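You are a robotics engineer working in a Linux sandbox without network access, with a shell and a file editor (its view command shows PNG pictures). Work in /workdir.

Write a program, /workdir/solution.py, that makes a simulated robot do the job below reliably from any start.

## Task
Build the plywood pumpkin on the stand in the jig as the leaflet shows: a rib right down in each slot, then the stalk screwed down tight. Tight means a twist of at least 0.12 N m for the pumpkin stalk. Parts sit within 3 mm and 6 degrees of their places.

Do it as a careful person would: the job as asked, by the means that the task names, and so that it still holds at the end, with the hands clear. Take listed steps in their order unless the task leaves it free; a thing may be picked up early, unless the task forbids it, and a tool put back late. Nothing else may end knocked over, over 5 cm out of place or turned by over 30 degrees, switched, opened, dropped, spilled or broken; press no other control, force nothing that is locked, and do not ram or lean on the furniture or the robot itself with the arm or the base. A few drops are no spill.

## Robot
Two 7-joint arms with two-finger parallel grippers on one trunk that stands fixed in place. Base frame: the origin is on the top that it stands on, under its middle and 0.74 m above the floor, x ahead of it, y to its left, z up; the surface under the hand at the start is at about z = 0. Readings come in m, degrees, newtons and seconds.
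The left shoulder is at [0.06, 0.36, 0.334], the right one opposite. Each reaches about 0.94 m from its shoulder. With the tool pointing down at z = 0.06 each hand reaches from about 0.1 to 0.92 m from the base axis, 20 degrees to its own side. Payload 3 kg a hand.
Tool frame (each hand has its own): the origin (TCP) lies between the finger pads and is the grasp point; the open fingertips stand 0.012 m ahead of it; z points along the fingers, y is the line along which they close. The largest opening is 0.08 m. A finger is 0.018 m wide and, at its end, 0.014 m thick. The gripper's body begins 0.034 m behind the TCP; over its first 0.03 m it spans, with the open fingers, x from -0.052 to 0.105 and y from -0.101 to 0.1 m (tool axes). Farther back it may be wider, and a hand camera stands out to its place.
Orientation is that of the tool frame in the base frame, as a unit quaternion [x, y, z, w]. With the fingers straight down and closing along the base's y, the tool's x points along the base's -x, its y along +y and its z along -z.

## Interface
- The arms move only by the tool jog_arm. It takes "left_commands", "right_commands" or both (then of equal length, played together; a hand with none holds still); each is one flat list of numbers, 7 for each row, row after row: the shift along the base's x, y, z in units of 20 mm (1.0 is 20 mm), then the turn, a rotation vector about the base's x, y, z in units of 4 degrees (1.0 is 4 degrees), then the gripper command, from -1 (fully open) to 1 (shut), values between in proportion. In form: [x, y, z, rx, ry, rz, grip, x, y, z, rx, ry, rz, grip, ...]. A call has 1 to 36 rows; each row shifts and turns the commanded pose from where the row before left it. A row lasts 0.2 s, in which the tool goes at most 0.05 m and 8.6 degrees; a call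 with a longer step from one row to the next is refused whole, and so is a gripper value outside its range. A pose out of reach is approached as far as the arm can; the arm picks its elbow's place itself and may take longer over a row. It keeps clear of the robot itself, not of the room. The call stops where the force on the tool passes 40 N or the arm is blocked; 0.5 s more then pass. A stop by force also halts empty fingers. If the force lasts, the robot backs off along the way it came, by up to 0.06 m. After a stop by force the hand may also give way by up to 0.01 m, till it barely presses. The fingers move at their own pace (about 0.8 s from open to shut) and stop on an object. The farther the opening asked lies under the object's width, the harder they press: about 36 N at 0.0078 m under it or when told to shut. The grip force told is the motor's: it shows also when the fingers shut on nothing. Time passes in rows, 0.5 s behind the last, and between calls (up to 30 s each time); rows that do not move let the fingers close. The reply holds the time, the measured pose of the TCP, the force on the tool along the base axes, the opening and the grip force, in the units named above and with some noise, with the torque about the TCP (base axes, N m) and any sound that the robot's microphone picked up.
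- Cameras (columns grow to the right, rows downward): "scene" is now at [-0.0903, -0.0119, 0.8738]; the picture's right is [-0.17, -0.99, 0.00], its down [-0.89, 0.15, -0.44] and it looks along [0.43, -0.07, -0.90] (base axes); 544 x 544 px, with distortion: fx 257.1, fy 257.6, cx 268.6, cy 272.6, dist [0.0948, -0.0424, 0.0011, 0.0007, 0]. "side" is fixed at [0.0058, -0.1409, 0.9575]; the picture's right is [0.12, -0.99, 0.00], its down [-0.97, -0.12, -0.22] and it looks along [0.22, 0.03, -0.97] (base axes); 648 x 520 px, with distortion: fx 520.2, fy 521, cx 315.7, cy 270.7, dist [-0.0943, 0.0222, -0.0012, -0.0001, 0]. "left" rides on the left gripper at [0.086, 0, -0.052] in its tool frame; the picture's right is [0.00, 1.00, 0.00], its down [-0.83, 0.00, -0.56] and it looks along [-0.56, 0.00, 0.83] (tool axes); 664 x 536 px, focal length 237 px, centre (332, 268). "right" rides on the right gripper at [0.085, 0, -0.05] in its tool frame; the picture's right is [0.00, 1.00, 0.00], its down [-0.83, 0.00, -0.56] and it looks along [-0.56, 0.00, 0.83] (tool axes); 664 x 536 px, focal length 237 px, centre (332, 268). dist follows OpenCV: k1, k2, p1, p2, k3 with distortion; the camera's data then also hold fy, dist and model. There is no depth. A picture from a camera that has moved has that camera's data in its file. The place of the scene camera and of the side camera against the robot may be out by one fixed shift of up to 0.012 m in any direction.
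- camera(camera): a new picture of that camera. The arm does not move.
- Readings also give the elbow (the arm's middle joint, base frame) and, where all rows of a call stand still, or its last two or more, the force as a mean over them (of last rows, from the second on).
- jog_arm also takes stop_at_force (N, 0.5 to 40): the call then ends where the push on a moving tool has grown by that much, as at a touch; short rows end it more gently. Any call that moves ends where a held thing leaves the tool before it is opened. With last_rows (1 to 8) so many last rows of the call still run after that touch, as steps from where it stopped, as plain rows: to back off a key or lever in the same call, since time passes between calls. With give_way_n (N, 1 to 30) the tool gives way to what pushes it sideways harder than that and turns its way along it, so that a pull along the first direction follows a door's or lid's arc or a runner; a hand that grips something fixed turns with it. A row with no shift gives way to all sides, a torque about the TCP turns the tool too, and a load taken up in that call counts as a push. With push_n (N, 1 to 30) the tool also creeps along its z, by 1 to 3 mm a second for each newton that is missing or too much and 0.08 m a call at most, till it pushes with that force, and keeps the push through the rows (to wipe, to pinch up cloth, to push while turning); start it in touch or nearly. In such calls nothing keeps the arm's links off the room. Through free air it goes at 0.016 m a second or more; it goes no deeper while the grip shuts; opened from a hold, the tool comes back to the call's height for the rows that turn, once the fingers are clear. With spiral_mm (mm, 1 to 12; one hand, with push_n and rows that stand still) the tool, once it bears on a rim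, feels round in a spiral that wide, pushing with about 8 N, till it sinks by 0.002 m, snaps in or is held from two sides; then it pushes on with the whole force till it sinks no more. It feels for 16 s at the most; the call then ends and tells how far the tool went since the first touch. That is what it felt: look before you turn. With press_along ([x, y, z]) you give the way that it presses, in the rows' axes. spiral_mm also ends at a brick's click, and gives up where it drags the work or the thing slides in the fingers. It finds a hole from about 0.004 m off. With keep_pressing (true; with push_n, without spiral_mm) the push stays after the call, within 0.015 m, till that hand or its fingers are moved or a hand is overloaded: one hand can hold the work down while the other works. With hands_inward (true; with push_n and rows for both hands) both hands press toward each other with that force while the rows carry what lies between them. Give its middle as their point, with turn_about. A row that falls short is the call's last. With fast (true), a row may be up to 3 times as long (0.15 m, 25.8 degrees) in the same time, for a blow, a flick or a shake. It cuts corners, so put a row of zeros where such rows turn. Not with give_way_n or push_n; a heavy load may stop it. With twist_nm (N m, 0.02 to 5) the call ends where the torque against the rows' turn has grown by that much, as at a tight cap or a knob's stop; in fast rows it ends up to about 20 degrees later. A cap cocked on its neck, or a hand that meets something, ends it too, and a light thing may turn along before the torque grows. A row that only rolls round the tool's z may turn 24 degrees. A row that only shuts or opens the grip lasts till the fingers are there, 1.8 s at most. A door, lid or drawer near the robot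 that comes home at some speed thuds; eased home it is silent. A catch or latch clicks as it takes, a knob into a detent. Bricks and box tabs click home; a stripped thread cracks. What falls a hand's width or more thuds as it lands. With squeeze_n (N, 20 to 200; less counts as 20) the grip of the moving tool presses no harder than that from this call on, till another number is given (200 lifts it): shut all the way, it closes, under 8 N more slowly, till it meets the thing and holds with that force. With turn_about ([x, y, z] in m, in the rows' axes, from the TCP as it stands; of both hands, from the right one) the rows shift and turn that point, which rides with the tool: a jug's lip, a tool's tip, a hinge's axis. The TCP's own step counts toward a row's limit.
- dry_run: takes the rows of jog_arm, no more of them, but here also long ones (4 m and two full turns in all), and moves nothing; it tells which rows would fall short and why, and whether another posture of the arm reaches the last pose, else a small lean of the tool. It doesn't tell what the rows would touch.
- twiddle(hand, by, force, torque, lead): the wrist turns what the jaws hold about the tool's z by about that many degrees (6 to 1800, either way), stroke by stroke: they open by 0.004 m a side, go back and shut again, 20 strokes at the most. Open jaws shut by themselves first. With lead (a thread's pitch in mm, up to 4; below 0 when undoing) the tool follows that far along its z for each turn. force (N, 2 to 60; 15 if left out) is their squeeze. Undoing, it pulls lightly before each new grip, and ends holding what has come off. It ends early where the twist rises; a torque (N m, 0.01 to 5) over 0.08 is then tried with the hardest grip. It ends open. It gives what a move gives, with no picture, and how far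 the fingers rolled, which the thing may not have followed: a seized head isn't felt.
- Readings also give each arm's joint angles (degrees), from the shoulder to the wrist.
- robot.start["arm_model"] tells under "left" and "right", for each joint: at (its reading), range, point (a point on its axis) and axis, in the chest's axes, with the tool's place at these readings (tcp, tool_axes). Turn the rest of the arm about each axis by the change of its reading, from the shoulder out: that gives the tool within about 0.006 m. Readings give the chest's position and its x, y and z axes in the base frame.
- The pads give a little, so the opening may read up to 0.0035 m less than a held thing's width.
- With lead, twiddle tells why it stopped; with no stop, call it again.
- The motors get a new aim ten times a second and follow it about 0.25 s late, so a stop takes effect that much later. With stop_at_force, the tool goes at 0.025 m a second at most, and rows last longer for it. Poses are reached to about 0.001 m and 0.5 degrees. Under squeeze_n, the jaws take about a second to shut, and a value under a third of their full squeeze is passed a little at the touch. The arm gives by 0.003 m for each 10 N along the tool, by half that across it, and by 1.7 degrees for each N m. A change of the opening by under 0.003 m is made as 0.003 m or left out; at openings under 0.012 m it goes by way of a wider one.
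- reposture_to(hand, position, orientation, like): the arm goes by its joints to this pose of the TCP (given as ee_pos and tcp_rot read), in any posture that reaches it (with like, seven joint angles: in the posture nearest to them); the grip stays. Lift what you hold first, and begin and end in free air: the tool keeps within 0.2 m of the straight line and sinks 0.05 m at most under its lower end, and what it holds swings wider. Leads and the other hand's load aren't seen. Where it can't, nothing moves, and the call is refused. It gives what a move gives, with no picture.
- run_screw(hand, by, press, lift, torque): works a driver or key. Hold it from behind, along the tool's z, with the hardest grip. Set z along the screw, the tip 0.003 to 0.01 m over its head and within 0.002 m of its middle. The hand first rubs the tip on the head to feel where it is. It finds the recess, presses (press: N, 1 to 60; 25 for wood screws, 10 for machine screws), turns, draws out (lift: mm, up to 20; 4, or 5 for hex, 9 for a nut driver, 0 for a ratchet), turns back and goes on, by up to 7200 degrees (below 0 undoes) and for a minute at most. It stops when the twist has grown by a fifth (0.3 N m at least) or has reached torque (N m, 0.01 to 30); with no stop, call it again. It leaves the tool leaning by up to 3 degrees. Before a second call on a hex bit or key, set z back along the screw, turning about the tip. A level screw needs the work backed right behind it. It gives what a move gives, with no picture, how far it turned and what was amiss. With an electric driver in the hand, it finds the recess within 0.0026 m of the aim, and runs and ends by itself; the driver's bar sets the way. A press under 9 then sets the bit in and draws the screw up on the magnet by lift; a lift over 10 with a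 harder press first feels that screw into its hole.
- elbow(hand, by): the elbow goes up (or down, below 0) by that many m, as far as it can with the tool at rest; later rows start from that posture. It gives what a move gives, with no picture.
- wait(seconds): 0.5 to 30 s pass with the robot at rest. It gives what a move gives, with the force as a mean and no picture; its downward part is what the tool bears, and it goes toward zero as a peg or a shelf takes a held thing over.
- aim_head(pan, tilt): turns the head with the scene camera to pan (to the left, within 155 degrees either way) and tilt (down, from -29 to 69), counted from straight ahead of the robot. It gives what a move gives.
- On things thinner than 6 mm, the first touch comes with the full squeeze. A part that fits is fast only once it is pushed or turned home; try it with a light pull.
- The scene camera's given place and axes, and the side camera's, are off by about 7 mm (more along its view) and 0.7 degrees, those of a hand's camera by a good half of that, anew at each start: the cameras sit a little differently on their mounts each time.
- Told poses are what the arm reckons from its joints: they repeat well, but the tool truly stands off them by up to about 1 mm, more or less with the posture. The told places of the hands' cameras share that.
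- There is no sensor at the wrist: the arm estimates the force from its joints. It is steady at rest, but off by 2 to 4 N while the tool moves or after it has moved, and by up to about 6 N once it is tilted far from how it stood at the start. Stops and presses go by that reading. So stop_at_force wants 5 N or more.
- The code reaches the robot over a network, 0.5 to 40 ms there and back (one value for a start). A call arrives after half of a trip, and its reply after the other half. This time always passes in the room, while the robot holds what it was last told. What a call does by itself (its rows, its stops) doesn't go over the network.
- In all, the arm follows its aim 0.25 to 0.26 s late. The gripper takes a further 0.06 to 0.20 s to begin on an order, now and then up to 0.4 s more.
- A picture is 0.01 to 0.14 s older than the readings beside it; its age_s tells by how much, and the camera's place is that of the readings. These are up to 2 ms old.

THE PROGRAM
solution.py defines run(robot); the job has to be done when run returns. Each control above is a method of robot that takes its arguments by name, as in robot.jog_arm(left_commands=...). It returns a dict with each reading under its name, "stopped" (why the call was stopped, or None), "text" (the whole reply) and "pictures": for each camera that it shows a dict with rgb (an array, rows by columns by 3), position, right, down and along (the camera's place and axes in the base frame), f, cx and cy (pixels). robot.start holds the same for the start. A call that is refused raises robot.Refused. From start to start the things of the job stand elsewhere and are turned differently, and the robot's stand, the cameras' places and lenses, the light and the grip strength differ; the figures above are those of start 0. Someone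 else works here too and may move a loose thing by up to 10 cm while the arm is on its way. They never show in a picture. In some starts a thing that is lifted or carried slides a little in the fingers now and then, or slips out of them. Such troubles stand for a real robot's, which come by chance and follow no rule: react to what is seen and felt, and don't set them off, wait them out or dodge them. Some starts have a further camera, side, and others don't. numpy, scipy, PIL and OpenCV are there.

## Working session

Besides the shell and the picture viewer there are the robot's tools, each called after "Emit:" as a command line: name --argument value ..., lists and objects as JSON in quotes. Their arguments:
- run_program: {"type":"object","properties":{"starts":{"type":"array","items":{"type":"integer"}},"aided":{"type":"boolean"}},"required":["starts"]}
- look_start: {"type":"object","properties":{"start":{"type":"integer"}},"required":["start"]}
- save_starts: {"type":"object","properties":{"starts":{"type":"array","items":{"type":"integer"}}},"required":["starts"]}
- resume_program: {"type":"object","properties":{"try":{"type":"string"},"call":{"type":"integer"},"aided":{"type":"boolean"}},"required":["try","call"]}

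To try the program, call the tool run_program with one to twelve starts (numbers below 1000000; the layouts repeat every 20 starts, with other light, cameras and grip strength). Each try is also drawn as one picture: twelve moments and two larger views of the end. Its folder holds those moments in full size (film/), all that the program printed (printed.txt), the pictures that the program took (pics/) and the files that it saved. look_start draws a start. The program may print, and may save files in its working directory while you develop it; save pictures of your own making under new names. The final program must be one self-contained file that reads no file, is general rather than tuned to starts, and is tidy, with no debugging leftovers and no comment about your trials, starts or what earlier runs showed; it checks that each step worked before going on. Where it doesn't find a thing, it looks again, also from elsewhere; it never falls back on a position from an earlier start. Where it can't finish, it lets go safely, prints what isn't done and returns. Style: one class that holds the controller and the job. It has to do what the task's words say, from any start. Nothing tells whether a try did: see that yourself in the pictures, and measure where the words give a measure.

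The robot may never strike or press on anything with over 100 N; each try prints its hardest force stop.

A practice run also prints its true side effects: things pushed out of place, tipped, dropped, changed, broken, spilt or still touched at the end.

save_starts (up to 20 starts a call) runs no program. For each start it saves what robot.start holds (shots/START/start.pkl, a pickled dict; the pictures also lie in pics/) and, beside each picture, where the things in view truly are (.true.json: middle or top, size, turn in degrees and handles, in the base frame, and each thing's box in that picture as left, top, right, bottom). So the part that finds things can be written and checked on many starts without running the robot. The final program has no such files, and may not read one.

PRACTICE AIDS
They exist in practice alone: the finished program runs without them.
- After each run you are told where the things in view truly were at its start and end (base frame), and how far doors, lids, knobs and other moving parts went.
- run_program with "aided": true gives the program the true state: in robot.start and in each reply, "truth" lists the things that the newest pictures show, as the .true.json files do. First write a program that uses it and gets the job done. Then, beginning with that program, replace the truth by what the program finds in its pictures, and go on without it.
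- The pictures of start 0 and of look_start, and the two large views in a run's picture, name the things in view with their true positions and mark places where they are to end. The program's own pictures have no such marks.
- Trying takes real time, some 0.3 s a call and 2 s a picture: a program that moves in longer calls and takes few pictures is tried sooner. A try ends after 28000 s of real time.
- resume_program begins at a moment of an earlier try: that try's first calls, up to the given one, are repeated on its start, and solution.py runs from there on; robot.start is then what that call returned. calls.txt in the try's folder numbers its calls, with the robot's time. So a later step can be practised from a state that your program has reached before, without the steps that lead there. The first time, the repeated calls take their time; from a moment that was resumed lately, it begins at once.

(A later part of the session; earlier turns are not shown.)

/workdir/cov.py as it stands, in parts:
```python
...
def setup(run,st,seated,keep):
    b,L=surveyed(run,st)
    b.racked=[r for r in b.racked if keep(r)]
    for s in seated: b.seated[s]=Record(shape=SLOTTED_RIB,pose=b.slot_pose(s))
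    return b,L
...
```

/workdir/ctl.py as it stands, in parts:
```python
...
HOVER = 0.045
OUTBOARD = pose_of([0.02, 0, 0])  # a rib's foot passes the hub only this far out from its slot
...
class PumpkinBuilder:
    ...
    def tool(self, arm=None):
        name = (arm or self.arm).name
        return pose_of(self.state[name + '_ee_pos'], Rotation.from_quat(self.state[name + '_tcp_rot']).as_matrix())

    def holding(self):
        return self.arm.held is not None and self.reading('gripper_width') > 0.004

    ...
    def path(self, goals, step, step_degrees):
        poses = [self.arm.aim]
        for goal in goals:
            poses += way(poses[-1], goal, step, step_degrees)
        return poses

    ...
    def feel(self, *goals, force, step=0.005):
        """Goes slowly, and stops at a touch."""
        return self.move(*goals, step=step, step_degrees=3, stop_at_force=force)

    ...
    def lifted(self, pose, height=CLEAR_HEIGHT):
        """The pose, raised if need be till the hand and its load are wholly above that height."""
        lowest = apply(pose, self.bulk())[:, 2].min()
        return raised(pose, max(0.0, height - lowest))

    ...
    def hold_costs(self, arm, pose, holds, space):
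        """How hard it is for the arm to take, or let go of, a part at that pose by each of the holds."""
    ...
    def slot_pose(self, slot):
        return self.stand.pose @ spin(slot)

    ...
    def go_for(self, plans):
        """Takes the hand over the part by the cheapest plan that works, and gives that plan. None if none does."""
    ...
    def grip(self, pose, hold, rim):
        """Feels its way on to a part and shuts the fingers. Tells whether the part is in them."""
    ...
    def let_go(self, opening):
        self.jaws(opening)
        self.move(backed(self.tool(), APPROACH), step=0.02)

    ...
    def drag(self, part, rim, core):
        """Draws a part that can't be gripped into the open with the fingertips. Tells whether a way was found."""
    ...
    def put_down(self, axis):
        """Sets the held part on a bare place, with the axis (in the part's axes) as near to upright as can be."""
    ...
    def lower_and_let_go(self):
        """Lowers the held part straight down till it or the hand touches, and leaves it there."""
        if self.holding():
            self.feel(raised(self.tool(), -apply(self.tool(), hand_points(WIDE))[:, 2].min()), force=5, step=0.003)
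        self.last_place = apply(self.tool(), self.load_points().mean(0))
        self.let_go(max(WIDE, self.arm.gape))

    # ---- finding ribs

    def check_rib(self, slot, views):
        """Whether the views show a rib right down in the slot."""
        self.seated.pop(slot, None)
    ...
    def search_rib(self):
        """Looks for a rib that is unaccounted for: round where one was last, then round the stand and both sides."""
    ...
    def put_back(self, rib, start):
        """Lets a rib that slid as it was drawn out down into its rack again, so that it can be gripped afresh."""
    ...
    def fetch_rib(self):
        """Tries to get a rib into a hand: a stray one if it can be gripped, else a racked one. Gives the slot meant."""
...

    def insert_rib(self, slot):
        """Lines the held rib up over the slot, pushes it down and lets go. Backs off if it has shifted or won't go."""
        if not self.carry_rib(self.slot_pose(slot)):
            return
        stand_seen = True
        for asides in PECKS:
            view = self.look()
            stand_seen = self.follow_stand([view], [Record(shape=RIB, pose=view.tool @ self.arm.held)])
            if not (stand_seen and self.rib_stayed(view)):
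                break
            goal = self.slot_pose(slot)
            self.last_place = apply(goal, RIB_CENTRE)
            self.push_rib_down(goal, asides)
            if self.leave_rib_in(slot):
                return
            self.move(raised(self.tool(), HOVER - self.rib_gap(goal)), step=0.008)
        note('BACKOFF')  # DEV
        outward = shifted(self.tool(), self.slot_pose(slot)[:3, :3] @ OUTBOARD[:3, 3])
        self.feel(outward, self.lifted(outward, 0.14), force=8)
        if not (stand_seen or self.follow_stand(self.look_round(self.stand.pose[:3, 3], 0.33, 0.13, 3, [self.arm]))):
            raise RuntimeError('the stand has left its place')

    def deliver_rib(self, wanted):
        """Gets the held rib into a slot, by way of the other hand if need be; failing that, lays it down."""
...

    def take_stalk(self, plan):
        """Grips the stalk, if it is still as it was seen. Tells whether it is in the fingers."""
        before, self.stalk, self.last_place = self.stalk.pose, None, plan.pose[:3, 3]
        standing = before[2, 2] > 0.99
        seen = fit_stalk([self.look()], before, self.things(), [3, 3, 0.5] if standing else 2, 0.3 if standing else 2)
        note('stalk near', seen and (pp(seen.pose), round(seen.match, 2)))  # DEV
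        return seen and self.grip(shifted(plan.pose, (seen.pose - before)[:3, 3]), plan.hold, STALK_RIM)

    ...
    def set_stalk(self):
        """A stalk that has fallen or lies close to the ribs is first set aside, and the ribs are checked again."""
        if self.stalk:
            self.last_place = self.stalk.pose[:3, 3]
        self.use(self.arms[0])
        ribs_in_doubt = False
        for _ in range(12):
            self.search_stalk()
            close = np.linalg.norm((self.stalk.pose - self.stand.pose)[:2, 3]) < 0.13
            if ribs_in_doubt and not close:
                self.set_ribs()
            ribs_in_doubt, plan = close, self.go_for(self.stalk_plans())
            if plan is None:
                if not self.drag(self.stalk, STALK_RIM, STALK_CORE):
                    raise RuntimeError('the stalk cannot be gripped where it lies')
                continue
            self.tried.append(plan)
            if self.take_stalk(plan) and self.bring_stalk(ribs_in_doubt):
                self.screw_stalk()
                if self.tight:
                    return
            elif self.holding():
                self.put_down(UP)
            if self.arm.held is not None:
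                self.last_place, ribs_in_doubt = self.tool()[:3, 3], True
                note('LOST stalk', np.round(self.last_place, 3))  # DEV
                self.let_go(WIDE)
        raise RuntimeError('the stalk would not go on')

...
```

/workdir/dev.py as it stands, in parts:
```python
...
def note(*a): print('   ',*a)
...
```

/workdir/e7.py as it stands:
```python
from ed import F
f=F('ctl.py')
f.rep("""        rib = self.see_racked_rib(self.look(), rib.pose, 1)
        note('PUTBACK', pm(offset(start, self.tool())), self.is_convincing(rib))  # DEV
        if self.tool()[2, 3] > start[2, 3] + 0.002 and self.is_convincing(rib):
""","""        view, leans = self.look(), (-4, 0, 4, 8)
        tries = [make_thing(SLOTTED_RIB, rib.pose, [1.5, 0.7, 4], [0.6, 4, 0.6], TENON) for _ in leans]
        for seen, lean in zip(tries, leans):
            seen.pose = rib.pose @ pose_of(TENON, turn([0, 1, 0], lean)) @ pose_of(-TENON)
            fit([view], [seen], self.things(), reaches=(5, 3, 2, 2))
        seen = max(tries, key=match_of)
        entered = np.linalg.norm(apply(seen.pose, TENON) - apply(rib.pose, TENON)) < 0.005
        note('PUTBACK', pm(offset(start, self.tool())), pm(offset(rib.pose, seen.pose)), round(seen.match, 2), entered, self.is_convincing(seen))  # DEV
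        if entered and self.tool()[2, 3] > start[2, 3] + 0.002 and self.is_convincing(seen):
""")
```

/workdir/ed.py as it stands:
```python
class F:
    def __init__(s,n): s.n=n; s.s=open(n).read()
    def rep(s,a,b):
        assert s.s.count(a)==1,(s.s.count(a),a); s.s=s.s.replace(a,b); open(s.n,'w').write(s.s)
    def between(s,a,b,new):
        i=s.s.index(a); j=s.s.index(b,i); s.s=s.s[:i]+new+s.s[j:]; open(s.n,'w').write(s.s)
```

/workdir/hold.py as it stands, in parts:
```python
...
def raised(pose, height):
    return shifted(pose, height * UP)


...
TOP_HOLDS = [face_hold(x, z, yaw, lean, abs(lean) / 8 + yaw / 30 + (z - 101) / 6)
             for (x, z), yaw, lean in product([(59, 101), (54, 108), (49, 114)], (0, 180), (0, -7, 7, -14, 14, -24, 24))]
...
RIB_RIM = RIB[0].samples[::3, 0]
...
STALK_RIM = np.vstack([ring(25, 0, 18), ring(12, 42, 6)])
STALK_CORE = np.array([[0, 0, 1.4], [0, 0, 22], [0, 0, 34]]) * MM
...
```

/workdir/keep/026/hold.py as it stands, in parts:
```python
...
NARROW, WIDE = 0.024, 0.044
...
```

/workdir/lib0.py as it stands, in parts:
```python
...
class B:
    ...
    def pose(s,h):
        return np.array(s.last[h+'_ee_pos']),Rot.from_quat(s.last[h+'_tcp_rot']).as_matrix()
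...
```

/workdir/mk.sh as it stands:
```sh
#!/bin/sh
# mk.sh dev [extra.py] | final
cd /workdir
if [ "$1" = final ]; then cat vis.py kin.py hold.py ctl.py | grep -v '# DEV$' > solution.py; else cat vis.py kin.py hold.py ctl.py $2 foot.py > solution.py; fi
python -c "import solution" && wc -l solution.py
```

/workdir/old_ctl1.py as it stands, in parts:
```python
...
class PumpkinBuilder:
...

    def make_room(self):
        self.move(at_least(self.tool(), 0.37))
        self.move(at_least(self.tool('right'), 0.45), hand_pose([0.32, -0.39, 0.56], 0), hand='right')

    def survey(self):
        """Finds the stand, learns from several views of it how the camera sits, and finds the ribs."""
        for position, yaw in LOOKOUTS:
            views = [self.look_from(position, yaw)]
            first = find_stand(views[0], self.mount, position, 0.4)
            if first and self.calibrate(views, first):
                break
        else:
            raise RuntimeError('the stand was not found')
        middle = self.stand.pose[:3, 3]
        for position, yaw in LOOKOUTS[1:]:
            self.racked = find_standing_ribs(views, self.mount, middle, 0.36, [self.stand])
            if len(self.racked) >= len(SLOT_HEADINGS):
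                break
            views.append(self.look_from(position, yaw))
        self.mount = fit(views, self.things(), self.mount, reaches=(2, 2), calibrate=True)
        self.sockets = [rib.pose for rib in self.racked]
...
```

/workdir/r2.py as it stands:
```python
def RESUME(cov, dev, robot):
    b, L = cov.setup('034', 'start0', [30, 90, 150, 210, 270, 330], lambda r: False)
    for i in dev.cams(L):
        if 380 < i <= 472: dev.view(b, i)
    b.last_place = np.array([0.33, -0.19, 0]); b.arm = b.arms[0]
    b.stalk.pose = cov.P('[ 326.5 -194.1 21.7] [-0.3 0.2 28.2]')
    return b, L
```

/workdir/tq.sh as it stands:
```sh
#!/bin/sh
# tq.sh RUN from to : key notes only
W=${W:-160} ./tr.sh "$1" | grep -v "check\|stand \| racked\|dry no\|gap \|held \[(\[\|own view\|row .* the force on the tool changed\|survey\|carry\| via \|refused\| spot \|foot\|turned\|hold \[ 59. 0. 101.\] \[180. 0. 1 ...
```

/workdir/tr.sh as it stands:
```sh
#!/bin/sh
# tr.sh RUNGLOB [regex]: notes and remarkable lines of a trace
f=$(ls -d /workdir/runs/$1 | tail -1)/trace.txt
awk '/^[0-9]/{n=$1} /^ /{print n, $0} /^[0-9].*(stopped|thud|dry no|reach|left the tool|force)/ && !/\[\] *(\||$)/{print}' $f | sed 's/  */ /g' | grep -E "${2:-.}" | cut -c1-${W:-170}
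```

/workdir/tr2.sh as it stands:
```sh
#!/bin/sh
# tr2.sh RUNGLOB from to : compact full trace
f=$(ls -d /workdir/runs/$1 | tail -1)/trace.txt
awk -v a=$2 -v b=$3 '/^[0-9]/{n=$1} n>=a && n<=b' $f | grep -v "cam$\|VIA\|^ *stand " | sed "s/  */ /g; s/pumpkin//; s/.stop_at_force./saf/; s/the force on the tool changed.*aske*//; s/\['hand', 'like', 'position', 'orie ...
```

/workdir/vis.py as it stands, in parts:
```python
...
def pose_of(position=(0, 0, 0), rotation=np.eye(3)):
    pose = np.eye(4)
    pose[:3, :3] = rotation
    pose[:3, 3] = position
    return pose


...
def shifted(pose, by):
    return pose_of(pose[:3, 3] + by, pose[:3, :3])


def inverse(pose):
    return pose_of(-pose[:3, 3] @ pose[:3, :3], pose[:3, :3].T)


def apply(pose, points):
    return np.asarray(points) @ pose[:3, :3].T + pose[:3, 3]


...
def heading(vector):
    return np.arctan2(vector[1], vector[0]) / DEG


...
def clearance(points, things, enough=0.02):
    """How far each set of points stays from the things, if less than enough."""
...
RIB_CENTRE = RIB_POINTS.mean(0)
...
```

```bash
cd /workdir; W=200 ./tr.sh 036_start111 | grep -v "dry no\|survey\| via \|refused\|foot\|turned\|the force on the tool changed" | cut -c1-190 | head -90
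```

```text
89 plan right 20.0 hold [ 59. 0. 101.] [180. 0. 180.] 0.024 lean 0 [46.4, 16.6, 2.3, 125.2, -1.0, 38.0, -40.7]
90 racked [-0.8 0.9 -0. ] [ 0. 0.1 -0.1] 0.89 0.92
95 racked [-0.1 0.3 0.2] [ 0.1 -0. -0.1] 0.9 0.92
97 held [([[0.0, -0.1, -0.0], [0.0, 0.1, -0.0]], 0.86, 0.77), ([[0.5, -0.1, 0.3], [-0.0, 0.0, 0.1]], 0.88, 0.62)]
98 held [([[0.0, -0.0, -0.0], [0.0, 0.1, -0.0]], 0.81, 0.69), ([[-0.6, -0.0, 0.6], [-0.5, -0.1, 0.6]], 0.83, 0.92)]
98 carry 1
101 stand [-0.9 -0.1 0.4] [0. 0. 0.1] 0.84 431
101 held [([[-0.0, 0.1, 0.0], [-0.0, 0.1, 0.0]], 0.72, 0.89), ([[-0.5, 0.1, 0.2], [-0.4, 0.1, 0.3]], 0.71, 0.89)]
103 gap 0.0 [[1.0, 0.3], [0.9, 0.5]]
106 stand [ 0.1 0.4 -0. ] [ 0. -0. 0.1] 0.8 438
106 check 30 [-0.2 0.2 1.6] 0.86 60
106 NOT SEATED 30
127 check 30 [ 1.2 0.1 -0.5] 0.89 371
127 check 90 [-0.1 -0.5 -0.9] 0.24 320
127 check 150 [ 0. 0.1 -1.4] 0.16 258
127 check 330 [ 0. 0.4 -0.5] 0.25 290
127 check 270 [-0.1 0.6 0.2] 0.22 361
127 check 210 [-0.4 0.3 0.5] 0.27 296
132 plan right 14.1 hold [ 59. 0. 101.] [180. 0. 180.] 0.024 lean 0 [50.9, 11.1, 3.2, 133.4, -1.1, 35.5, -35.2]
133 racked [-0.7 0.7 -0.1] [-0. -0. -0.1] 0.92 0.85
138 racked [-0. 0.4 -0.1] [ 0.1 0. -0.1] 0.86 0.62
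140 held [([[-0.0, -0.0, -0.0], [-0.0, -0.0, -0.0]], 0.84, 0.69), ([[-0.0, -0.0, -0.6], [0.4, 0.0, -0.5]], 0.91, 0.92)]
141 held [([[0.0, -0.0, 0.0], [0.0, 0.0, 0.0]], 0.82, 0.62), ([[-0.1, -0.0, -0.6], [0.4, 0.1, -0.5]], 0.9, 0.92)]
141 carry 1
144 stand [ 0.2 -0.3 -0. ] [ 0. -0. -0.1] 0.9 442
144 held [([[0.0, 0.1, -0.0], [0.0, 0.0, -0.0]], 0.84, 0.67), ([[0.5, 0.1, 0.5], [-0.2, -0.0, 0.3]], 0.82, 0.89)]
146 gap -0.6 [[0.5, 0.9], [0.5, 0.8]]
149 stand [-0.4 0.2 -0.2] [0.1 0. 0.1] 0.9 433
149 check 90 [0.1 0.1 1. ] 0.85 61
155 plan right 20.9 hold [ 59. 0. 101.] [180. 0. 180.] 0.024 lean 0 [48.7, 6.4, 11.4, 140.5, -2.4, 33.2, -28.1]
156 racked [-0.2 0.7 -0.1] [ 0. 0. -0.1] 0.88 0.92
161 racked [ 0.3 0.2 -0.2] [-0.3 0.1 -0.1] 0.84 0.62
163 held [([[0.0, 0.1, -0.0], [0.0, 0.0, -0.0]], 0.9, 0.92), ([[0.1, 0.0, -0.6], [0.4, 0.0, -0.5]], 0.84, 0.62)]
164 held [([[0.0, 0.0, -0.0], [0.0, -0.0, -0.0]], 0.91, 0.92), ([[0.1, 0.0, -0.5], [0.3, 0.0, -0.5]], 0.84, 0.62)]
164 carry 1
167 stand [ 0.4 -0.2 0. ] [-0. -0. -0.] 0.87 359
167 held [([[0.0, 0.0, -0.0], [0.0, -0.0, -0.0]], 0.79, 0.56), ([[0.5, 0.1, -0.5], [0.5, -0.0, -0.5]], 0.74, 0.33)]
169 gap 10.3 [[-0.0, 0.0], [0.1, -0.2]]
170 firm 13 9.8
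172 gap 10.6 [[-0.5, -0.5], [-0.4, 0.1]]
173 firm 13 10.4
175 gap 10.1 [[-0.5, -0.0], [-0.4, 0.2]]
176 firm 13 -1.1
179 stand [ 0.5 -0.2 -0.3] [-0. 0. -0.] 0.91 348
179 check 150 [0.2 0.1 0.6] 0.86 61
185 plan right 20.4 hold [ 59. 0. 101.] [180. 0. 180.] 0.024 lean 0 [-16.5, -10.8, 23.2, 161.1, 9.1, 29.0, 88.3]
186 racked [-0.3 -0.6 0. ] [ 0.1 -0.1 -0. ] 0.91 0.89
191 racked [-0.1 0.4 0.4] [ 0. 0.1 -0.1] 0.93 0.92
192 jogr t250.0 [ 429.4 -328.8 145.7] w0.0 F[-0.6, -1.5, -1.1] [] ['row 4 : the held thing left the tool; the commanded pose is '] | rib [ 7 1 79] z[0.009, 0.126] y-90.0 t1
192 LOST [ 0.43 -0.328 0.115]
216 check 330 [-0.1 0.7 0.8] 0.24 333
216 check 270 [-0. 0.2 1.3] 0.24 355
216 check 210 [-0.4 -0.3 1.6] 0.2 295
216 leaflet [-0. -0.7 -0. ] [ 0.1 0.1 -0.2] 0.83
216 spot [ 0.429 -0.326 0.067] ('[ 430.6 -270.9 -0.1] [ 0. 0.1 -90.7]', 0.85)
231 FOUND [ 430.3 -270.7 0.1] [ 0.1 0.1 -90.3] [ 0.43 -0.328 0.071] 0.92 1.32
231 loose plans 136 [1.1 1.5 1.8 2.2]
236 plan right 1.1 hold [ 59. 0. 101.] [180. 0. 180.] 0.024 lean 0 [-14.9, -10.8, 21.3, 161.1, 8.1, 29.4, 89.2]
237 pre ('[-0.7 -0.1 1.3] [-0. -0.1 -0.1]', 0.92)
243 held [([[-0.0, 0.4, -0.0], [-0.0, 0.3, -0.0]], 0.85, 0.62), ([[0.2, 0.4, -0.8], [0.5, 0.3, -0.7]], 0.94, 0.92)]
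243 carry 1
246 stand [-0. 1. 0.3] [-0. -0.1 -0.1] 0.83 357
246 held [([[0.0, 0.2, -0.0], [0.0, 0.1, -0.0]], 0.8, 0.44), ([[-0.1, 0.2, -0.6], [0.4, 0.2, -0.5]], 0.88, 0.89)]
248 gap 1.0 [[-0.1, 0.2], [0.3, 0.5]]
251 stand [ 0.2 -0.1 -0.1] [-0.1 -0. 0.1] 0.8 357
251 check 330 [-0.2 0.2 1.4] 0.91 60
258 plan left 15.2 hold [ 59. 0. 101.] [180. 0. 180.] 0.024 lean 0 [52.5, 50.7, 20.4, 70.4, -18.0, 62.0, -15.3]
259 racked [ 0. -0.4 0.1] [-0. 0.1 -0. ] 0.9 0.77
264 racked [-0.3 -0.4 0.3] [0. 0.1 0.2] 0.96 0.89
266 held [([[0.0, 0.1, -0.0], [0.0, 0.3, -0.0]], 0.17, 0.11), ([[0.1, 0.1, -0.4], [-0.0, 0.9, -0.5]], 0.3, 0.11)]
268 PUTBACK [ -0.4 -0.3 -21.3] [-0. -0.1 -0.1] [ 0.3 -0.3 0.7] [ 0. 0.3 -0.1] 0.93 True True
276 plan left 14.2 hold [ 59. 0. 101.] [180. 0. 180.] 0.024 lean 0 [52.6, 50.7, 20.3, 70.4, -17.8, 62.0, -15.3]
277 racked [0.4 0.1 0.1] [0. 0.1 0. ] 0.9 0.69
282 racked [-0.1 0. 0. ] [ 0.1 -0.1 0.3] 0.96 0.89
284 held [([[-0.0, 0.0, 0.0], [-0.0, 0.0, 0.0]], 0.96, 0.89), ([[-0.1, 0.0, 0.1], [-0.2, 0.0, 0.1]], 0.96, 0.89)]
285 held [([[-0.0, -0.0, 0.0], [0.0, 0.0, 0.0]], 0.96, 0.89), ([[-0.1, -0.0, 0.1], [-0.1, -0.0, 0.1]], 0.96, 0.89)]
285 carry 1
288 stand [ 0.8 -0.2 -0. ] [ 0. -0. 0.4] 0.91 328
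288 held [([[-0.0, -0.0, -0.0], [-0.0, 0.0, -0.0]], 0.93, 0.8), ([[-0.2, -0.0, -0.1], [-0.1, 0.0, -0.1]], 0.92, 0.8)]
290 gap 0.2 [[0.3, 0.1], [0.7, 0.4]]
293 stand [0.3 0. 0.1] [-0.1 0. -0. ] 0.93 318
293 check 270 [0.1 0.1 0.3] 0.88 60
299 plan left 20.0 hold [ 59. 0. 101.] [180. 0. 180.] 0.024 lean 0 [55.9, 45.4, 20.0, 79.7, -16.8, 57.8, -10.3]
300 racked [-0.1 -0.4 -0. ] [ 0. 0. -0.] 0.9 0.62
305 racked [ 0.3 -0. 0.3] [-0. 0.1 0.2] 0.93 0.89
307 held [([[-0.0, 0.0, 0.0], [-0.0, 0.0, 0.0]], 0.94, 0.89), ([[-0.4, 0.0, 0.2], [-0.2, 0.0, 0.3]], 0.94, 0.89)]
308 held [([[-0.0, -0.0, 0.0], [-0.0, -0.0, 0.0]], 0.94, 0.89), ([[-0.4, -0.0, 0.2], [-0.2, -0.0, 0.3]], 0.95, 0.89)]
308 carry 1
311 stand [ 0.3 0.5 -0.1] [0. 0. 0.] 0.92 242
311 held [([[0.0, 0.1, 0.0], [0.0, 0.0, 0.0]], 0.95, 0.8), ([[-0.1, 0.1, 0.1], [-0.1, -0.0, 0.1]], 0.95, 0.8)]
```

```bash
cd /workdir; W=200 ./tr2.sh 035_start111 133 146; cat > x.py <<'E'


def run(robot):
    import sys; sys.path.insert(0, '/workdir'); sys.dont_write_bytecode = True
    import dev, cov
    dev.note = lambda *a: None
    b, L = cov.setup('035', 'start111', [30, 90], lambda r: r.pose[1, 3] < -0.2 or r.pose[0, 3] < 0.33)
    rib = next(r for r in b.racked if r.pose[1, 3] > -0.2)
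    b.racked = [r for r in b.racked if r is not rib]
    b.arm = b.arms[1]; b.state = L[140][2]; start = b.tool(); b.arm.matches = [0.88]
    dev.note = note
    b.robot, b.state = robot, robot.start
    for arm in b.arms:
        arm.aim, arm.opening = b.tool(arm), 0.08
    b.arm.opening, b.arm.held, b.arm.rim, b.arm.gape = 0, inverse(start) @ rib.pose, RIB_RIM, NARROW
    b.put_back(rib, start)
    b.deliver_rib(None)
    b.deliver_rib(b.fetch_rib())
    print(b.seated.keys())
E
./mk.sh dev x.py
```

```text
133 repr [299.7 60.4 197.2] w24 F[2.8, -3.0, 0.1]  
135 jogr [300. 60.3 156.1] w24 F[1.2, -2.5, 2.5] 
 plan right 20.9 hold [ 59. 0. 101.] [180. 0. 180.] 0.024 lean 0 [48.6, 6.4, 11.5, 140.5, -2.5, 33.2, -28.0]
 racked [-0.1 0.7 -0.1] [-0.1 -0.1 -0.1] 0.91 0.62
137 jogr [299.9 60.2 156.2] w24 F[1.3, -2.6, 2.4] 
138 jogr [299.6 60.7 105.7] w24 F[0.7, -2.5, 1.2] [saf] 
139 jogr [299.6 60.3 101.3] w24 F[-0.1, -1.4, 1.4] [saf] 
140 jogr [299.5 60.3 101.3] w081 F[-0.2, -1.4, 1.6] 
 racked [ 0.1 0. -0.1] [ 0.1 0.1 -0.1] 0.89 0.62
142 jogr [299.6 60.1 146.3] w075 F[-0.2, -2.0, -0.3] 
 held [([[-0.0, 0.3, -0.0], [-0.0, 0.3, -0.0]], 0.15, 0.0), ([[-0.2, 0.2, -0.8], [-0.3, 1.0, -0.8]], 0.29, 0.31)]
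144 jogr [300.2 60.2 131.3] w075 F[1.3, -3.0, 1.3] [saf] ['row 7 : '] 
 racked [ 0.3 -0. 0. ] [0.2 0. 0.1] 0.71 0.62
 PUTBACK [ -0. -0.8 -30.1] [-0. -0. -0.1] False
146 jogr [298.7 60.6 146. ] w075 F[2.1, -2.9, -1.1] 
2194 solution.py
```

Emit:
resume_program --try "035_start111" --call 142 --aided true

```text
start 111: the program ran to its end; ended at 228 s after 28 calls; force stops 0; side effects: none; picture: runs/037_start111/film.png
truly, at the start (base frame, m): pumpkin rib middle [0.3, 0.051, 0.067], turned 90.0 degrees; pumpkin rib middle [0.365, 0.051, 0.067], turned 90.0 degrees; pumpkin rib middle [0.43, 0.051, 0.067], turned 90.0 degrees; pumpkin rib middle [0.3, -0.321, 0.067], turned -90.0 degrees; pumpkin rib middle [0.365, -0.321, 0.067], turned -90.0 degrees; pumpkin rib middle [0.43, -0.321, 0.067], turned -90.0 degrees; pumpkin stalk middle [0.141, -0.166, 0.021], turned 18.0 degrees; pumpkin leaflet middle [0.587, -0.071, 0.133], turned -85.0 degrees; slotted oak stand middle [0.365, -0.135, 0.064], turned -90.0 degrees; bow-tie wedge middle [0.395, 0.2, 0.007], turned -20.0 degrees
truly, at the end (base frame, m): pumpkin rib middle [0.322, -0.11, 0.067], turned 150.0 degrees; pumpkin rib middle [0.365, -0.085, 0.067], turned 90.0 degrees; pumpkin rib middle [0.408, -0.11, 0.067], turned 30.0 degrees; pumpkin rib middle [0.3, -0.321, 0.067], turned -90.0 degrees; pumpkin rib middle [0.365, -0.321, 0.067], turned -90.0 degrees; pumpkin rib middle [0.43, -0.321, 0.067], turned -90.0 degrees; pumpkin stalk middle [0.141, -0.166, 0.021], turned 18.0 degrees; slotted oak stand middle [0.365, -0.135, 0.064], turned -90.0 degrees; pumpkin leaflet middle [0.587, -0.071, 0.133], turned -85.0 degrees; bow-tie wedge middle [0.325, 0.2, 0.007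], turned -120.0 degrees; bow-tie wedge middle [0.395, 0.2, 0.007], turned -20.0 degrees; grooved frame rail middle [0.36, 0.27, 0.011], turned 0.0 degrees
dict_keys([30, 90, 150])
-0.345 PUTBACK pecks 1
```

```bash
cd /workdir; W=220 ./tr2.sh 037_start111 0 40 | head -40; cat > e8.py <<'E'
from ed import F
f=F('ctl.py')
f.rep("""        if self.holding():
            note('LAYDOWN')  # DEV
            face = np.array([0, 1, 0])
            self.put_down(face if self.arm.held[2, 1] < 0 else -face)
        elif self.arm.held is not None:
            self.last_place = (self.tool() @ self.arm.held @ pose_of(RIB_CENTRE))[:3, 3]
            note('LOST', np.round(self.last_place, 3))  # DEV
            self.let_go(NARROW)
""","""        self.lay_rib_down()

    def lay_rib_down(self):
        \"\"\"Lays a rib that is still in the fingers on a bare place; of one that has left them, notes where.\"\"\"
        if self.holding():
            note('LAYDOWN')  # DEV
            face = np.array([0, 1, 0])
            self.put_down(face if self.arm.held[2, 1] < 0 else -face)
        elif self.arm.held is not None:
            self.last_place = apply(self.tool() @ self.arm.held, RIB_CENTRE)
            note('LOST', np.round(self.last_place, 3))  # DEV
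            self.let_go(NARROW)
""")
E
python e8.py
```

```text
1 jogr [299.9 60.2 131.3] w075 F[0.1, -4.2, 2.0] [saf] ['row 7 : '] | rib [ 7 0 63] z[0.008, 0.127] y90.0 t3
 PUTBACK [ 0.1 -0.4 -30. ] [-0. 0. 0.1] [-0.7 0.6 1.3] [ 0.1 3.3 -0.1] 0.89 True True
3 jogr [300. 60.2 131.2] w237 F[0.1, -4.2, 1.5] | rib [ 9 0 64] z[0.009, 0.125] y90.0 t0
4 jogr [299. 59.8 186.1] w237 F[0.1, -2.7, -0.5] 
7 jogr [299.1 60. 197. ] w237 F[1.1, -2.5, 0.9] 
8 repr [300.2 60.7 196.7] w237 F[0.8, -2.8, 1.4]  
10 jogr [300.4 60.5 156.3] w237 F[-0.4, -2.7, 1.7] | rib [ 9 1 89] z[0.009, 0.125] y90.0 t0
 plan right 20.8 hold [ 59. 0. 101.] [180. 0. 180.] 0.024 lean 0 [47.0, 6.4, 13.0, 140.5, -2.8, 33.2, -27.8]
 racked [-0.1 0.6 0. ] [0. 0.1 0.1] 0.89 0.92
12 jogr [300.3 60.5 156.3] w237 F[-0.4, -2.8, 1.8] | rib [10 0 89] z[0.009, 0.125] y90.0 t0
13 jogr [299.4 60.4 105.5] w237 F[-0.2, -1.8, 3.0] [saf] | rib [ 9 0 39] z[0.009, 0.125] y90.0 t0
14 jogr [299.6 60.7 101.3] w237 F[-0.7, -1.7, 1.9] [saf] | rib [10 0 34] z[0.009, 0.125] y90.0 t0
15 jogr [299.7 60.8 101.3] w081 F[-0.7, -1.7, 2.0] | rib [10 0 34] z[0.009, 0.125] y90.0 t0
 racked [ 0. 0.1 -0.1] [-0. 0.1 -0.2] 0.87 0.62
17 jogr [299.3 60.3 146.5] w081 F[0.0, -3.9, -0.9] | rib [ 9 -1 35] z[0.054, 0.171] y90.0 t0
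 held [([[0.0, -0.2, -0.0], [0.0, -0.0, -0.0]], 0.88, 0.92), ([[0.2, -0.2, -0.7], [0.5, 0.0, -0.6]], 0.84, 0.77)]
 held [([[0.0, 0.0, -0.0], [0.0, -0.0, -0.0]], 0.9, 0.92), ([[0.0, 0.0, -0.7], [0.5, 0.0, -0.6]], 0.86, 0.62)]
 carry 1
21 jogr [ 313.3 -104.6 146.4] w081 F[0.6, -2.2, 0.0] | rib [10 0 33] z[0.055, 0.17] y150.0 t0
 held [([[0.1, 0.0, 0.0], [0.1, 0.0, 0.0]], 0.87, 0.56), ([[0.5, 0.0, -0.6], [0.6, 0.0, -0.6]], 0.8, 0.33)]
23 jogr [ 313.4 -105.2 118.6] w081 F[-0.9, -2.5, 1.0] [saf] | rib [10 0 34] z[0.027, 0.143] y150.0 t0
24 jogr [ 313.4 -105.2 112.4] w081 F[-1.0, -2.9, 0.1] [saf] ['row 6 : '] | rib [10 0 34] z[0.02, 0.136] y150.0 t0
 gap 10.4 [[-0.1, -0.2], [0.3, 0.1]]
25 jogr [ 313.3 -104.8 101.2] w081 F[-1.0, -2.8, 2.4] [saf] ['row 15 : '] | rib [10 0 34] z[0.009, 0.125] y150.0 t0
 firm 13 -0.8
26 jogr [ 313.3 -104.8 101.1] w24 F[-0.6, -2.7, 1.4] | rib [10 0 34] z[0.009, 0.125] y150.0 t0
27 jogr [ 313.5 -106.1 156.1] w24 F[0.3, -2.2, 0.2] | rib [10 -1 89] z[0.009, 0.125] y150.0 t0
 check 150 [ 0.2 -0.1 0.6] 0.82 61
```

```bash
cd /workdir; cat > e9.py <<'E'
from ed import F
f=F('ctl.py')
f.rep("""        note('BACKOFF')  # DEV
        outward = shifted(self.tool(), self.slot_pose(slot)[:3, :3] @ OUTBOARD[:3, 3])
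        self.feel(outward, self.lifted(outward, 0.14), force=8)
        if not (stand_seen""","""        note('BACKOFF')  # DEV
        self.draw_rib_back(slot)
        if not (stand_seen""")
f.rep("""    def insert_rib(self, slot):""","""    def draw_rib_back(self, slot):
        \"\"\"Takes a rib that is held over its slot outward and up, past the hub.\"\"\"
        outward = shifted(self.tool(), self.slot_pose(slot)[:3, :3] @ OUTBOARD[:3, 3])
        self.feel(outward, self.lifted(outward, 0.14), force=8)

    def insert_rib(self, slot):""")
f.rep("""    def take_stalk(self, plan):""","""    def make_room(self):
        \"\"\"Lays aside a rib that keeps the hand from a fallen stalk. Tells whether there was a way to do so.\"\"\"
        stalk, space = apply(self.stalk.pose, STALK_RIM), self.space()
        plan = self.go_for([Record(cost=cost + hold.cost, arm=arm, pose=rib.pose, hold=hold, slot=slot)
                            for (slot, rib), arm in product(self.seated.items(), self.arms)
                            if clearance(stalk, [rib]) < 0.015
                            for hold, cost in zip(TOP_HOLDS, self.hold_costs(arm, rib.pose, TOP_HOLDS, space))])
        if plan and self.grip(plan.pose, plan.hold, RIB_RIM):
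            note('MAKEROOM', plan.slot)  # DEV
            del self.seated[plan.slot]
            if self.feel(raised(self.tool(), HOVER), force=12):
                self.draw_rib_back(plan.slot)
                self.lay_rib_down()
            else:
                self.let_go(NARROW)
            self.search_rib()
            self.last_place = self.stalk.pose[:3, 3]
        return plan is not None

    def take_stalk(self, plan):""")
f.rep("""                if not self.drag(self.stalk, STALK_RIM, STALK_CORE):""","""                if not (self.drag(self.stalk, STALK_RIM, STALK_CORE) or self.make_room()):""")
E
python e9.py; cat res.py r2.py > x.py; ./mk.sh dev x.py
```

```text
2223 solution.py
```

Emit:
resume_program --try "034_start0" --call 472 --aided true

```text
start 0: the program ran to its end; ended at 1204 s after 476 calls; force stops 0; side effects: none; picture: runs/038_start0/film.png
truly, at the start (base frame, m): pumpkin rib middle [0.3, 0.051, 0.067], turned 90.0 degrees; pumpkin rib middle [0.365, 0.051, 0.067], turned 90.0 degrees; pumpkin rib middle [0.43, 0.051, 0.067], turned 90.0 degrees; pumpkin rib middle [0.3, -0.321, 0.067], turned -90.0 degrees; pumpkin rib middle [0.365, -0.321, 0.067], turned -90.0 degrees; pumpkin rib middle [0.43, -0.321, 0.067], turned -90.0 degrees; pumpkin stalk middle [0.17, -0.247, 0.021], turned -78.0 degrees; pumpkin leaflet middle [0.59, -0.081, 0.133], turned -85.0 degrees; slotted oak stand middle [0.365, -0.135, 0.064], turned -90.0 degrees; bow-tie wedge middle [0.395, 0.2, 0.007], turned -20.0 degrees; bow-tie wedge middle [0.325, 0.2, 0.007], turned -120.0 degrees; grooved frame rail middle [0.36, 0.27, 0.011], turned 0.0 degrees; grooved frame rail middle [0.36, 0.34, 0.011], turned 0.0 degrees
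truly, at the end (base frame, m): pumpkin rib middle [0.321, -0.111, 0.067], turned 151.0 degrees; pumpkin rib middle [0.364, -0.085, 0.067], turned 91.0 degrees; pumpkin rib middle [0.408, -0.109, 0.067], turned 31.0 degrees; pumpkin rib middle [0.322, -0.161, 0.067], turned -148.0 degrees; pumpkin rib middle [0.366, -0.185, 0.067], turned -89.0 degrees; pumpkin rib middle [0.409, -0.16, 0.067], turned -29.0 degrees; pumpkin stalk middle [0.365, -0.135, 0.139], turned -80.0 degrees
Done: six ribs are down in their slots and the stalk is tight.
-0.368 MAKEROOM LAYDOWN FOUND DRAG STAGES DRAG STALK pecks 1
```

```bash
cd /workdir; W=190 ./tq.sh 038_start0 | cut -c1-190 | head -60
```

```text
30 stalk at [ 326.5 -193.9 21.7] [-0.1 0.2 27.1] 0.82
30 drag plans 25 [-76.5 -76.4 -76.4 -65.7]
93 MAKEROOM 210
95 LAYDOWN
101 put down [136.2 96. -3. ] [50.2 0.1 90. ] lean 50 16.6
125 leaflet [ 0.8 -0.3 0. ] [-0. -0. 0.1] 0.93
140 FOUND [141.7 92.8 3.8] [90. 0. 89.1] [0.213 0.149 0.004] 0.87 1.36
155 stalk at [ 326.5 -194. 22. ] [ 0.3 0.2 26.5] 0.83
155 drag plans 45 [-90.3 -90.1 -90. -83.5]
160 plan left -90.3 hold [ 3.7 3.1 14.2] [180. -18. 40.] 0 lean 18 [51.8, 31.6, 19.3, 105.7, -33.6, 55.5, -49.1]
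181 stalk at [ 321.9 -195.7 22. ] [ 0.4 -0.1 23.3] 0.87
183 STAGES
235 drag plans 49 [-91.8 -91.6 -91.6 -85.6]
242 plan left -85.6 hold [ 0.1 0.7 15. ] [180. -34. 80.] 0 lean 34 [58.6, 51.1, 19.0, 72.0, -28.5, 92.0, -17.6]
263 stalk at [ 259.5 -228.8 24.4] [144.5 65.6 55.2] 0.85
263 loose plans 325 [19.6 19.6 20.5 21.5]
269 plan right 19.6 hold [72. 9. 57.5] [ -90. 78. -180.] 0.036 lean 0 [44.7, 29.5, 28.1, 126.9, -28.3, 29.5, 83.7]
270 pre ('[ 0. 0.4 -0.5] [ 0.1 -0.1 0. ]', 0.86)
277 edge held ('[ 2.6 0.2 -3.1] [ 0.2 -1.8 0.1]', 0.79)
285 edge held ('[-0.1 -0.5 0.3] [-0.1 0. 0.2]', 0.86)
285 meet right [450. 70.3 230.4] [ 47.6 16.7 162.8] 25.3 taker [ 49. 0. 114.] [180. -24. -0.]
332 plan left 23.2 hold [ 0. 0. 25.] [ 0. 87. 180.] 0.036 lean 17 [48.5, 54.3, 33.2, 81.7, -32.4, 70.7, 3.3]
333 stalk near ('[ 259.2 -228.4 24.8] [146. 66.5 57.4]', 0.86)
339 STALK SLID
345 put down [257.1 150. 47.5] [ -0.2 -42.8 0.5] lean 50 18.1
364 stalk at [274.1 149.2 -0.4] [ 0. -0.1 12.3] 0.91
421 plan right 3.2 hold [ 0. 0. 28.] [180. 0. -90.] 0.044 lean 0 [49.4, 26.1, 16.8, 125.9, -15.1, 29.9, -31.6]
422 stalk near ('[273.3 148.9 -0.2] [-0.1 0. 11.5]', 0.91)
428 held stalk [ 0. 0. 27.8] [179.7 -0. -84. ] 0.77
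435 held stalk [ 0. -0. 27.9] [179.8 0.1 -82.3] 0.79
437 held stalk [ 0.2 0. 27.8] [179.7 0.1 -82.2] 0.81
439 held stalk [ 0.4 0.1 27.7] [179.5 0.1 -80.9] 0.81
440 ON [ -0.3 -0.2 123.9]
443 held stalk [ 0.4 0.1 27.8] [179.1 0.1 -82.3] 0.85
444 twir t1097.7 [ 364.9 -135.1 150.4] w0.0376 F[-1.4, -1.4, 0.3] ['hand', 'by', 'force', 'torque', 'lead'] ['fingers rolled: 1020.0', 'strokes: 7'] 
444 twiddle None [ 0.1 1.5 122.2] [-0.02, -0.03, 0.06]
445 twir t1160.3 [ 365. -134.8 148.1] w0.0376 F[-1.2, -1.7, 0.9] ['hand', 'by', 'force', 'torque', 'lead'] ['fingers rolled: 900.0', 'strokes: 6'] 
445 twiddle None [ 0.4 2.2 119.9] [-0.07, -0.04, -0.04]
446 twir t1184.1 [ 365.3 -134.9 147.9] w0.0376 F[-2.4, -0.4, -0.1] ['hand', 'by', 'force', 'torque', 'lead'] ['fingers rolled: 111.0', 'strokes: 3', 'stopped: the twist at the wrist rose to 
446 twiddle the twist at the wrist rose to the torque asked for [ 0.2 1.4 119.7] [-0.23, -0.43, -0.14]
449 end stalk ('[ -0.3 1.1 117.8] [-0. -0.1 32.2]', 0.8048954686207549)
```

View /workdir/runs/038_start0/film.png

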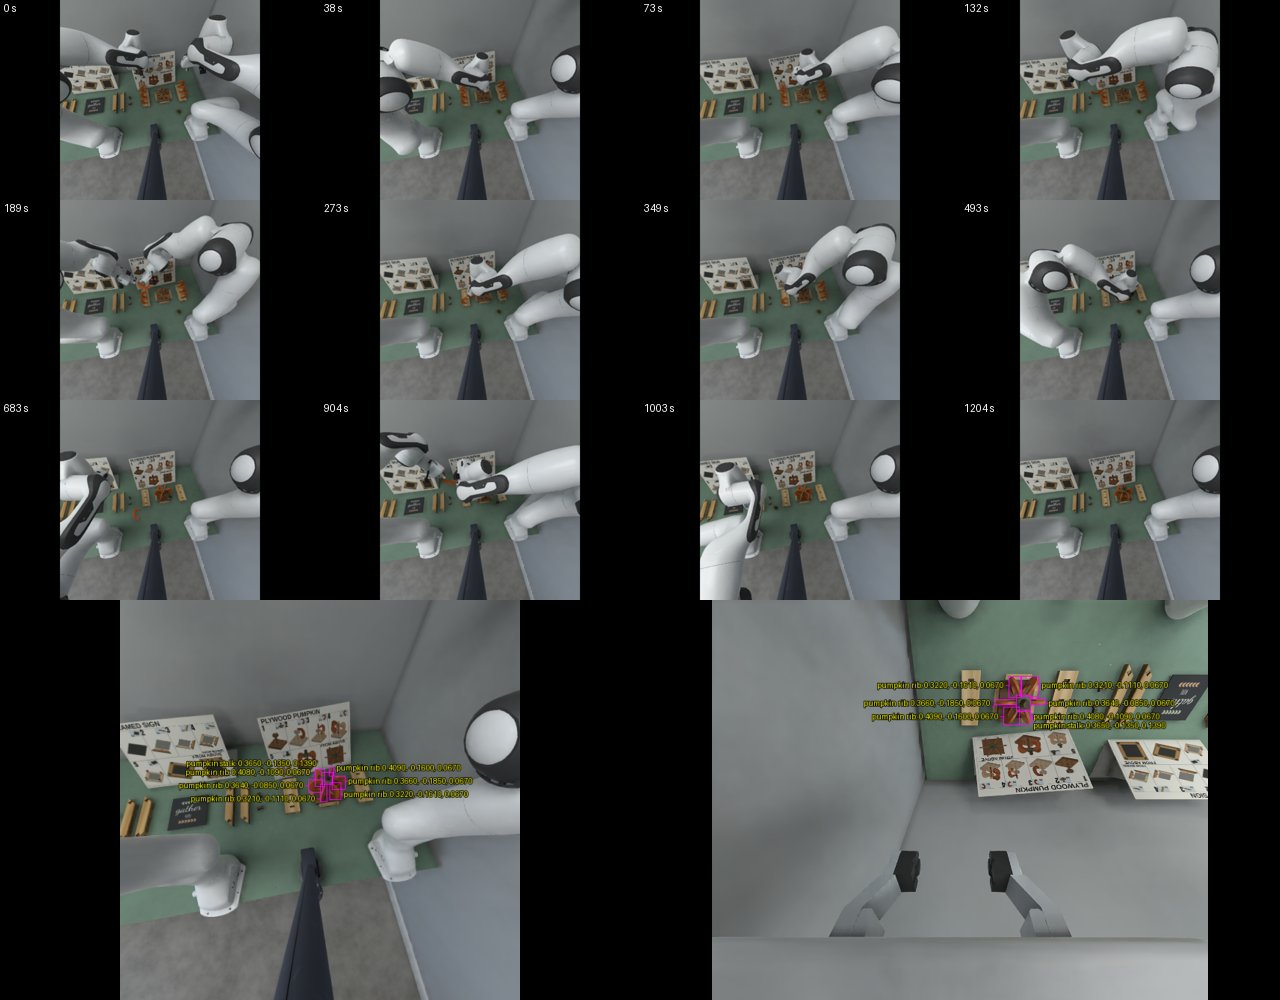

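```bash
cd /workdir; grep "^[0-9]* twi" runs/035_start10[0-3]/trace.txt | cut -c1-200; grep "twiddle the" runs/035_start1*/trace.txt | cut -c1-140; cat > x.py <<'E'


def run(robot):
    hand = 'left'
    def show(tag, r):
        T = {t['name']: t for t in r.get('truth', [])}
        st = next((t for n, t in T.items() if 'stalk' in n), {}); sd = next((t for n, t in T.items() if 'stand' in n), {})
        R = Rotation.from_quat(r[hand + '_tcp_rot']).as_matrix()
        print(tag, 'hand', round(heading(-R[:, 0]), 1), 'tz', r[hand + '_torque'][2], 'w', r[hand + '_gripper_width'], 'stalk', st.get('yaw'), st.get('foot_top_z'), 'stand', sd.get('yaw'), r['stopped'] or '')
    show('open', robot.wait(seconds=0.5))
    show('shut', robot.jog_arm(left_commands=[0, 0, 0, 0, 0, 0, 1] * 3, squeeze_n=200))
    for k in range(14):
        r = robot.jog_arm(left_commands=[0, 0, 0, 0, 0, -0.25, 1] + [0, 0, 0, 0, 0, 0, 1] * 3)
        show(k, r)
        if 'crack' in r['text']: print('CRACK')
    show('open', robot.jog_arm(left_commands=[0, 0, 0, 0, 0, 0, -0.1] * 3))
E
./mk.sh dev x.py
```

```text
runs/035_start100/trace.txt:301 twil t383.3 [ 363.6 -134.6  149.5] w0.0368 F[0.3, 0.7, -0.9] ['hand', 'by', 'force', 'torque', 'lead'] ['fingers rolled: 1010.0', 'strokes: 7'] 
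runs/035_start100/trace.txt:302 twil t460.5 [ 365.  -134.4  146.1] w0.0364 F[-1.3, 1.0, 1.5] ['hand', 'by', 'force', 'torque', 'lead'] ['fingers rolled: 1013.0', 'strokes: 8', 'stopped: the twist at t
runs/035_start101/trace.txt:296 twil t408.2 [ 365.1 -134.2  149.7] w0.0374 F[0.7, -1.0, 0.5] ['hand', 'by', 'force', 'torque', 'lead'] ['fingers rolled: 1010.0', 'strokes: 7'] 
runs/035_start101/trace.txt:297 twil t471.3 [ 364.4 -134.1  146.9] w0.0374 F[3.1, -1.9, -0.6] ['hand', 'by', 'force', 'torque', 'lead'] ['fingers rolled: 900.0', 'strokes: 6'] 
runs/035_start101/trace.txt:298 twil t496.4 [ 363.9 -134.9  146.3] w0.0374 F[1.2, -0.5, 0.0] ['hand', 'by', 'force', 'torque', 'lead'] ['fingers rolled: 135.0', 'strokes: 3', 'stopped: the twist at th
runs/035_start102/trace.txt:314 twil t403.4 [ 364.6 -135.   150.5] w0.0374 F[-0.5, 0.9, -0.9] ['hand', 'by', 'force', 'torque', 'lead'] ['fingers rolled: 1010.0', 'strokes: 7'] 
runs/035_start102/trace.txt:315 twil t464.4 [ 365.3 -134.3  148.5] w0.0374 F[0.4, 1.0, 0.2] ['hand', 'by', 'force', 'torque', 'lead'] ['fingers rolled: 900.0', 'strokes: 6'] 
runs/035_start102/trace.txt:316 twil t488.4 [ 364.8 -134.8  148.5] w0.0372 F[-0.2, 1.8, -0.3] ['hand', 'by', 'force', 'torque', 'lead'] ['fingers rolled: 136.0', 'strokes: 3', 'stopped: the twist at t
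runs/035_start103/trace.txt:282 twil t382.1 [ 364.6 -134.8  149.6] w0.0376 F[0.5, 1.8, -0.8] ['hand', 'by', 'force', 'torque', 'lead'] ['fingers rolled: 1010.0', 'strokes: 7'] 
runs/035_start103/trace.txt:283 twil t443.5 [ 364.4 -134.1  145.9] w0.0376 F[-1.4, -0.1, 0.3] ['hand', 'by', 'force', 'torque', 'lead'] ['fingers rolled: 900.0', 'strokes: 6'] 
runs/035_start103/trace.txt:284 twil t467.7 [ 364.3 -135.   144.9] w0.0376 F[-2.2, 2.1, -1.3] ['hand', 'by', 'force', 'torque', 'lead'] ['fingers rolled: 112.0', 'strokes: 3', 'stopped: the twist at t
runs/035_start100/trace.txt:    twiddle the twist at the wrist rose to the torque asked for [  0.6  -0.2 118. ] [-0.17, -0.17, 0.21]
runs/035_start101/trace.txt:    twiddle the twist at the wrist rose to the torque asked for [ -0.6  -1.  117.8] [0.04, 0.03, -0.04]
runs/035_start102/trace.txt:    twiddle the twist at the wrist rose to the torque asked for [  1.   -0.9 120. ] [-0.23, -0.14, -0.01]
runs/035_start103/trace.txt:    twiddle the twist at the wrist rose to the torque asked for [  0.7   0.3 116.6] [-0.23, -0.27, 0.03]
runs/035_start104/trace.txt:    twiddle the twist at the wrist rose to the torque asked for [  1.3  -0.8 117.6] [0.17, -0.07, -0.02]
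runs/035_start105/trace.txt:    twiddle the twist at the wrist rose to the torque asked for [  0.2  -0.4 119.3] [-0.04, 0.1, -0.17]
runs/035_start106/trace.txt:    twiddle the twist at the wrist rose to the torque asked for [  0.7   0.5 116.4] [-0.25, 0.05, -0.03]
runs/035_start107/trace.txt:    twiddle the twist at the wrist rose to the torque asked for [  1.   -0.4 114.9] [0.09, 0.13, 0.1]
runs/035_start108/trace.txt:    twiddle the twist at the wrist rose to the torque asked for [  0.9  -0.1 119.1] [-0.01, 0.25, 0.03]
runs/035_start109/trace.txt:    twiddle the twist at the wrist rose to the torque asked for [ -1.   -1.2 119.7] [0.39, -0.26, 0.21]
runs/035_start110/trace.txt:    twiddle the twist at the wrist rose to the torque asked for [  0.9  -0.3 119.2] [0.19, -0.02, -0.01]
runs/035_start111/trace.txt:    twiddle the twist at the wrist rose to the torque asked for [ -0.3  -0.4 117.6] [-0.23, -0.1, -0.14]
2218 solution.py
```

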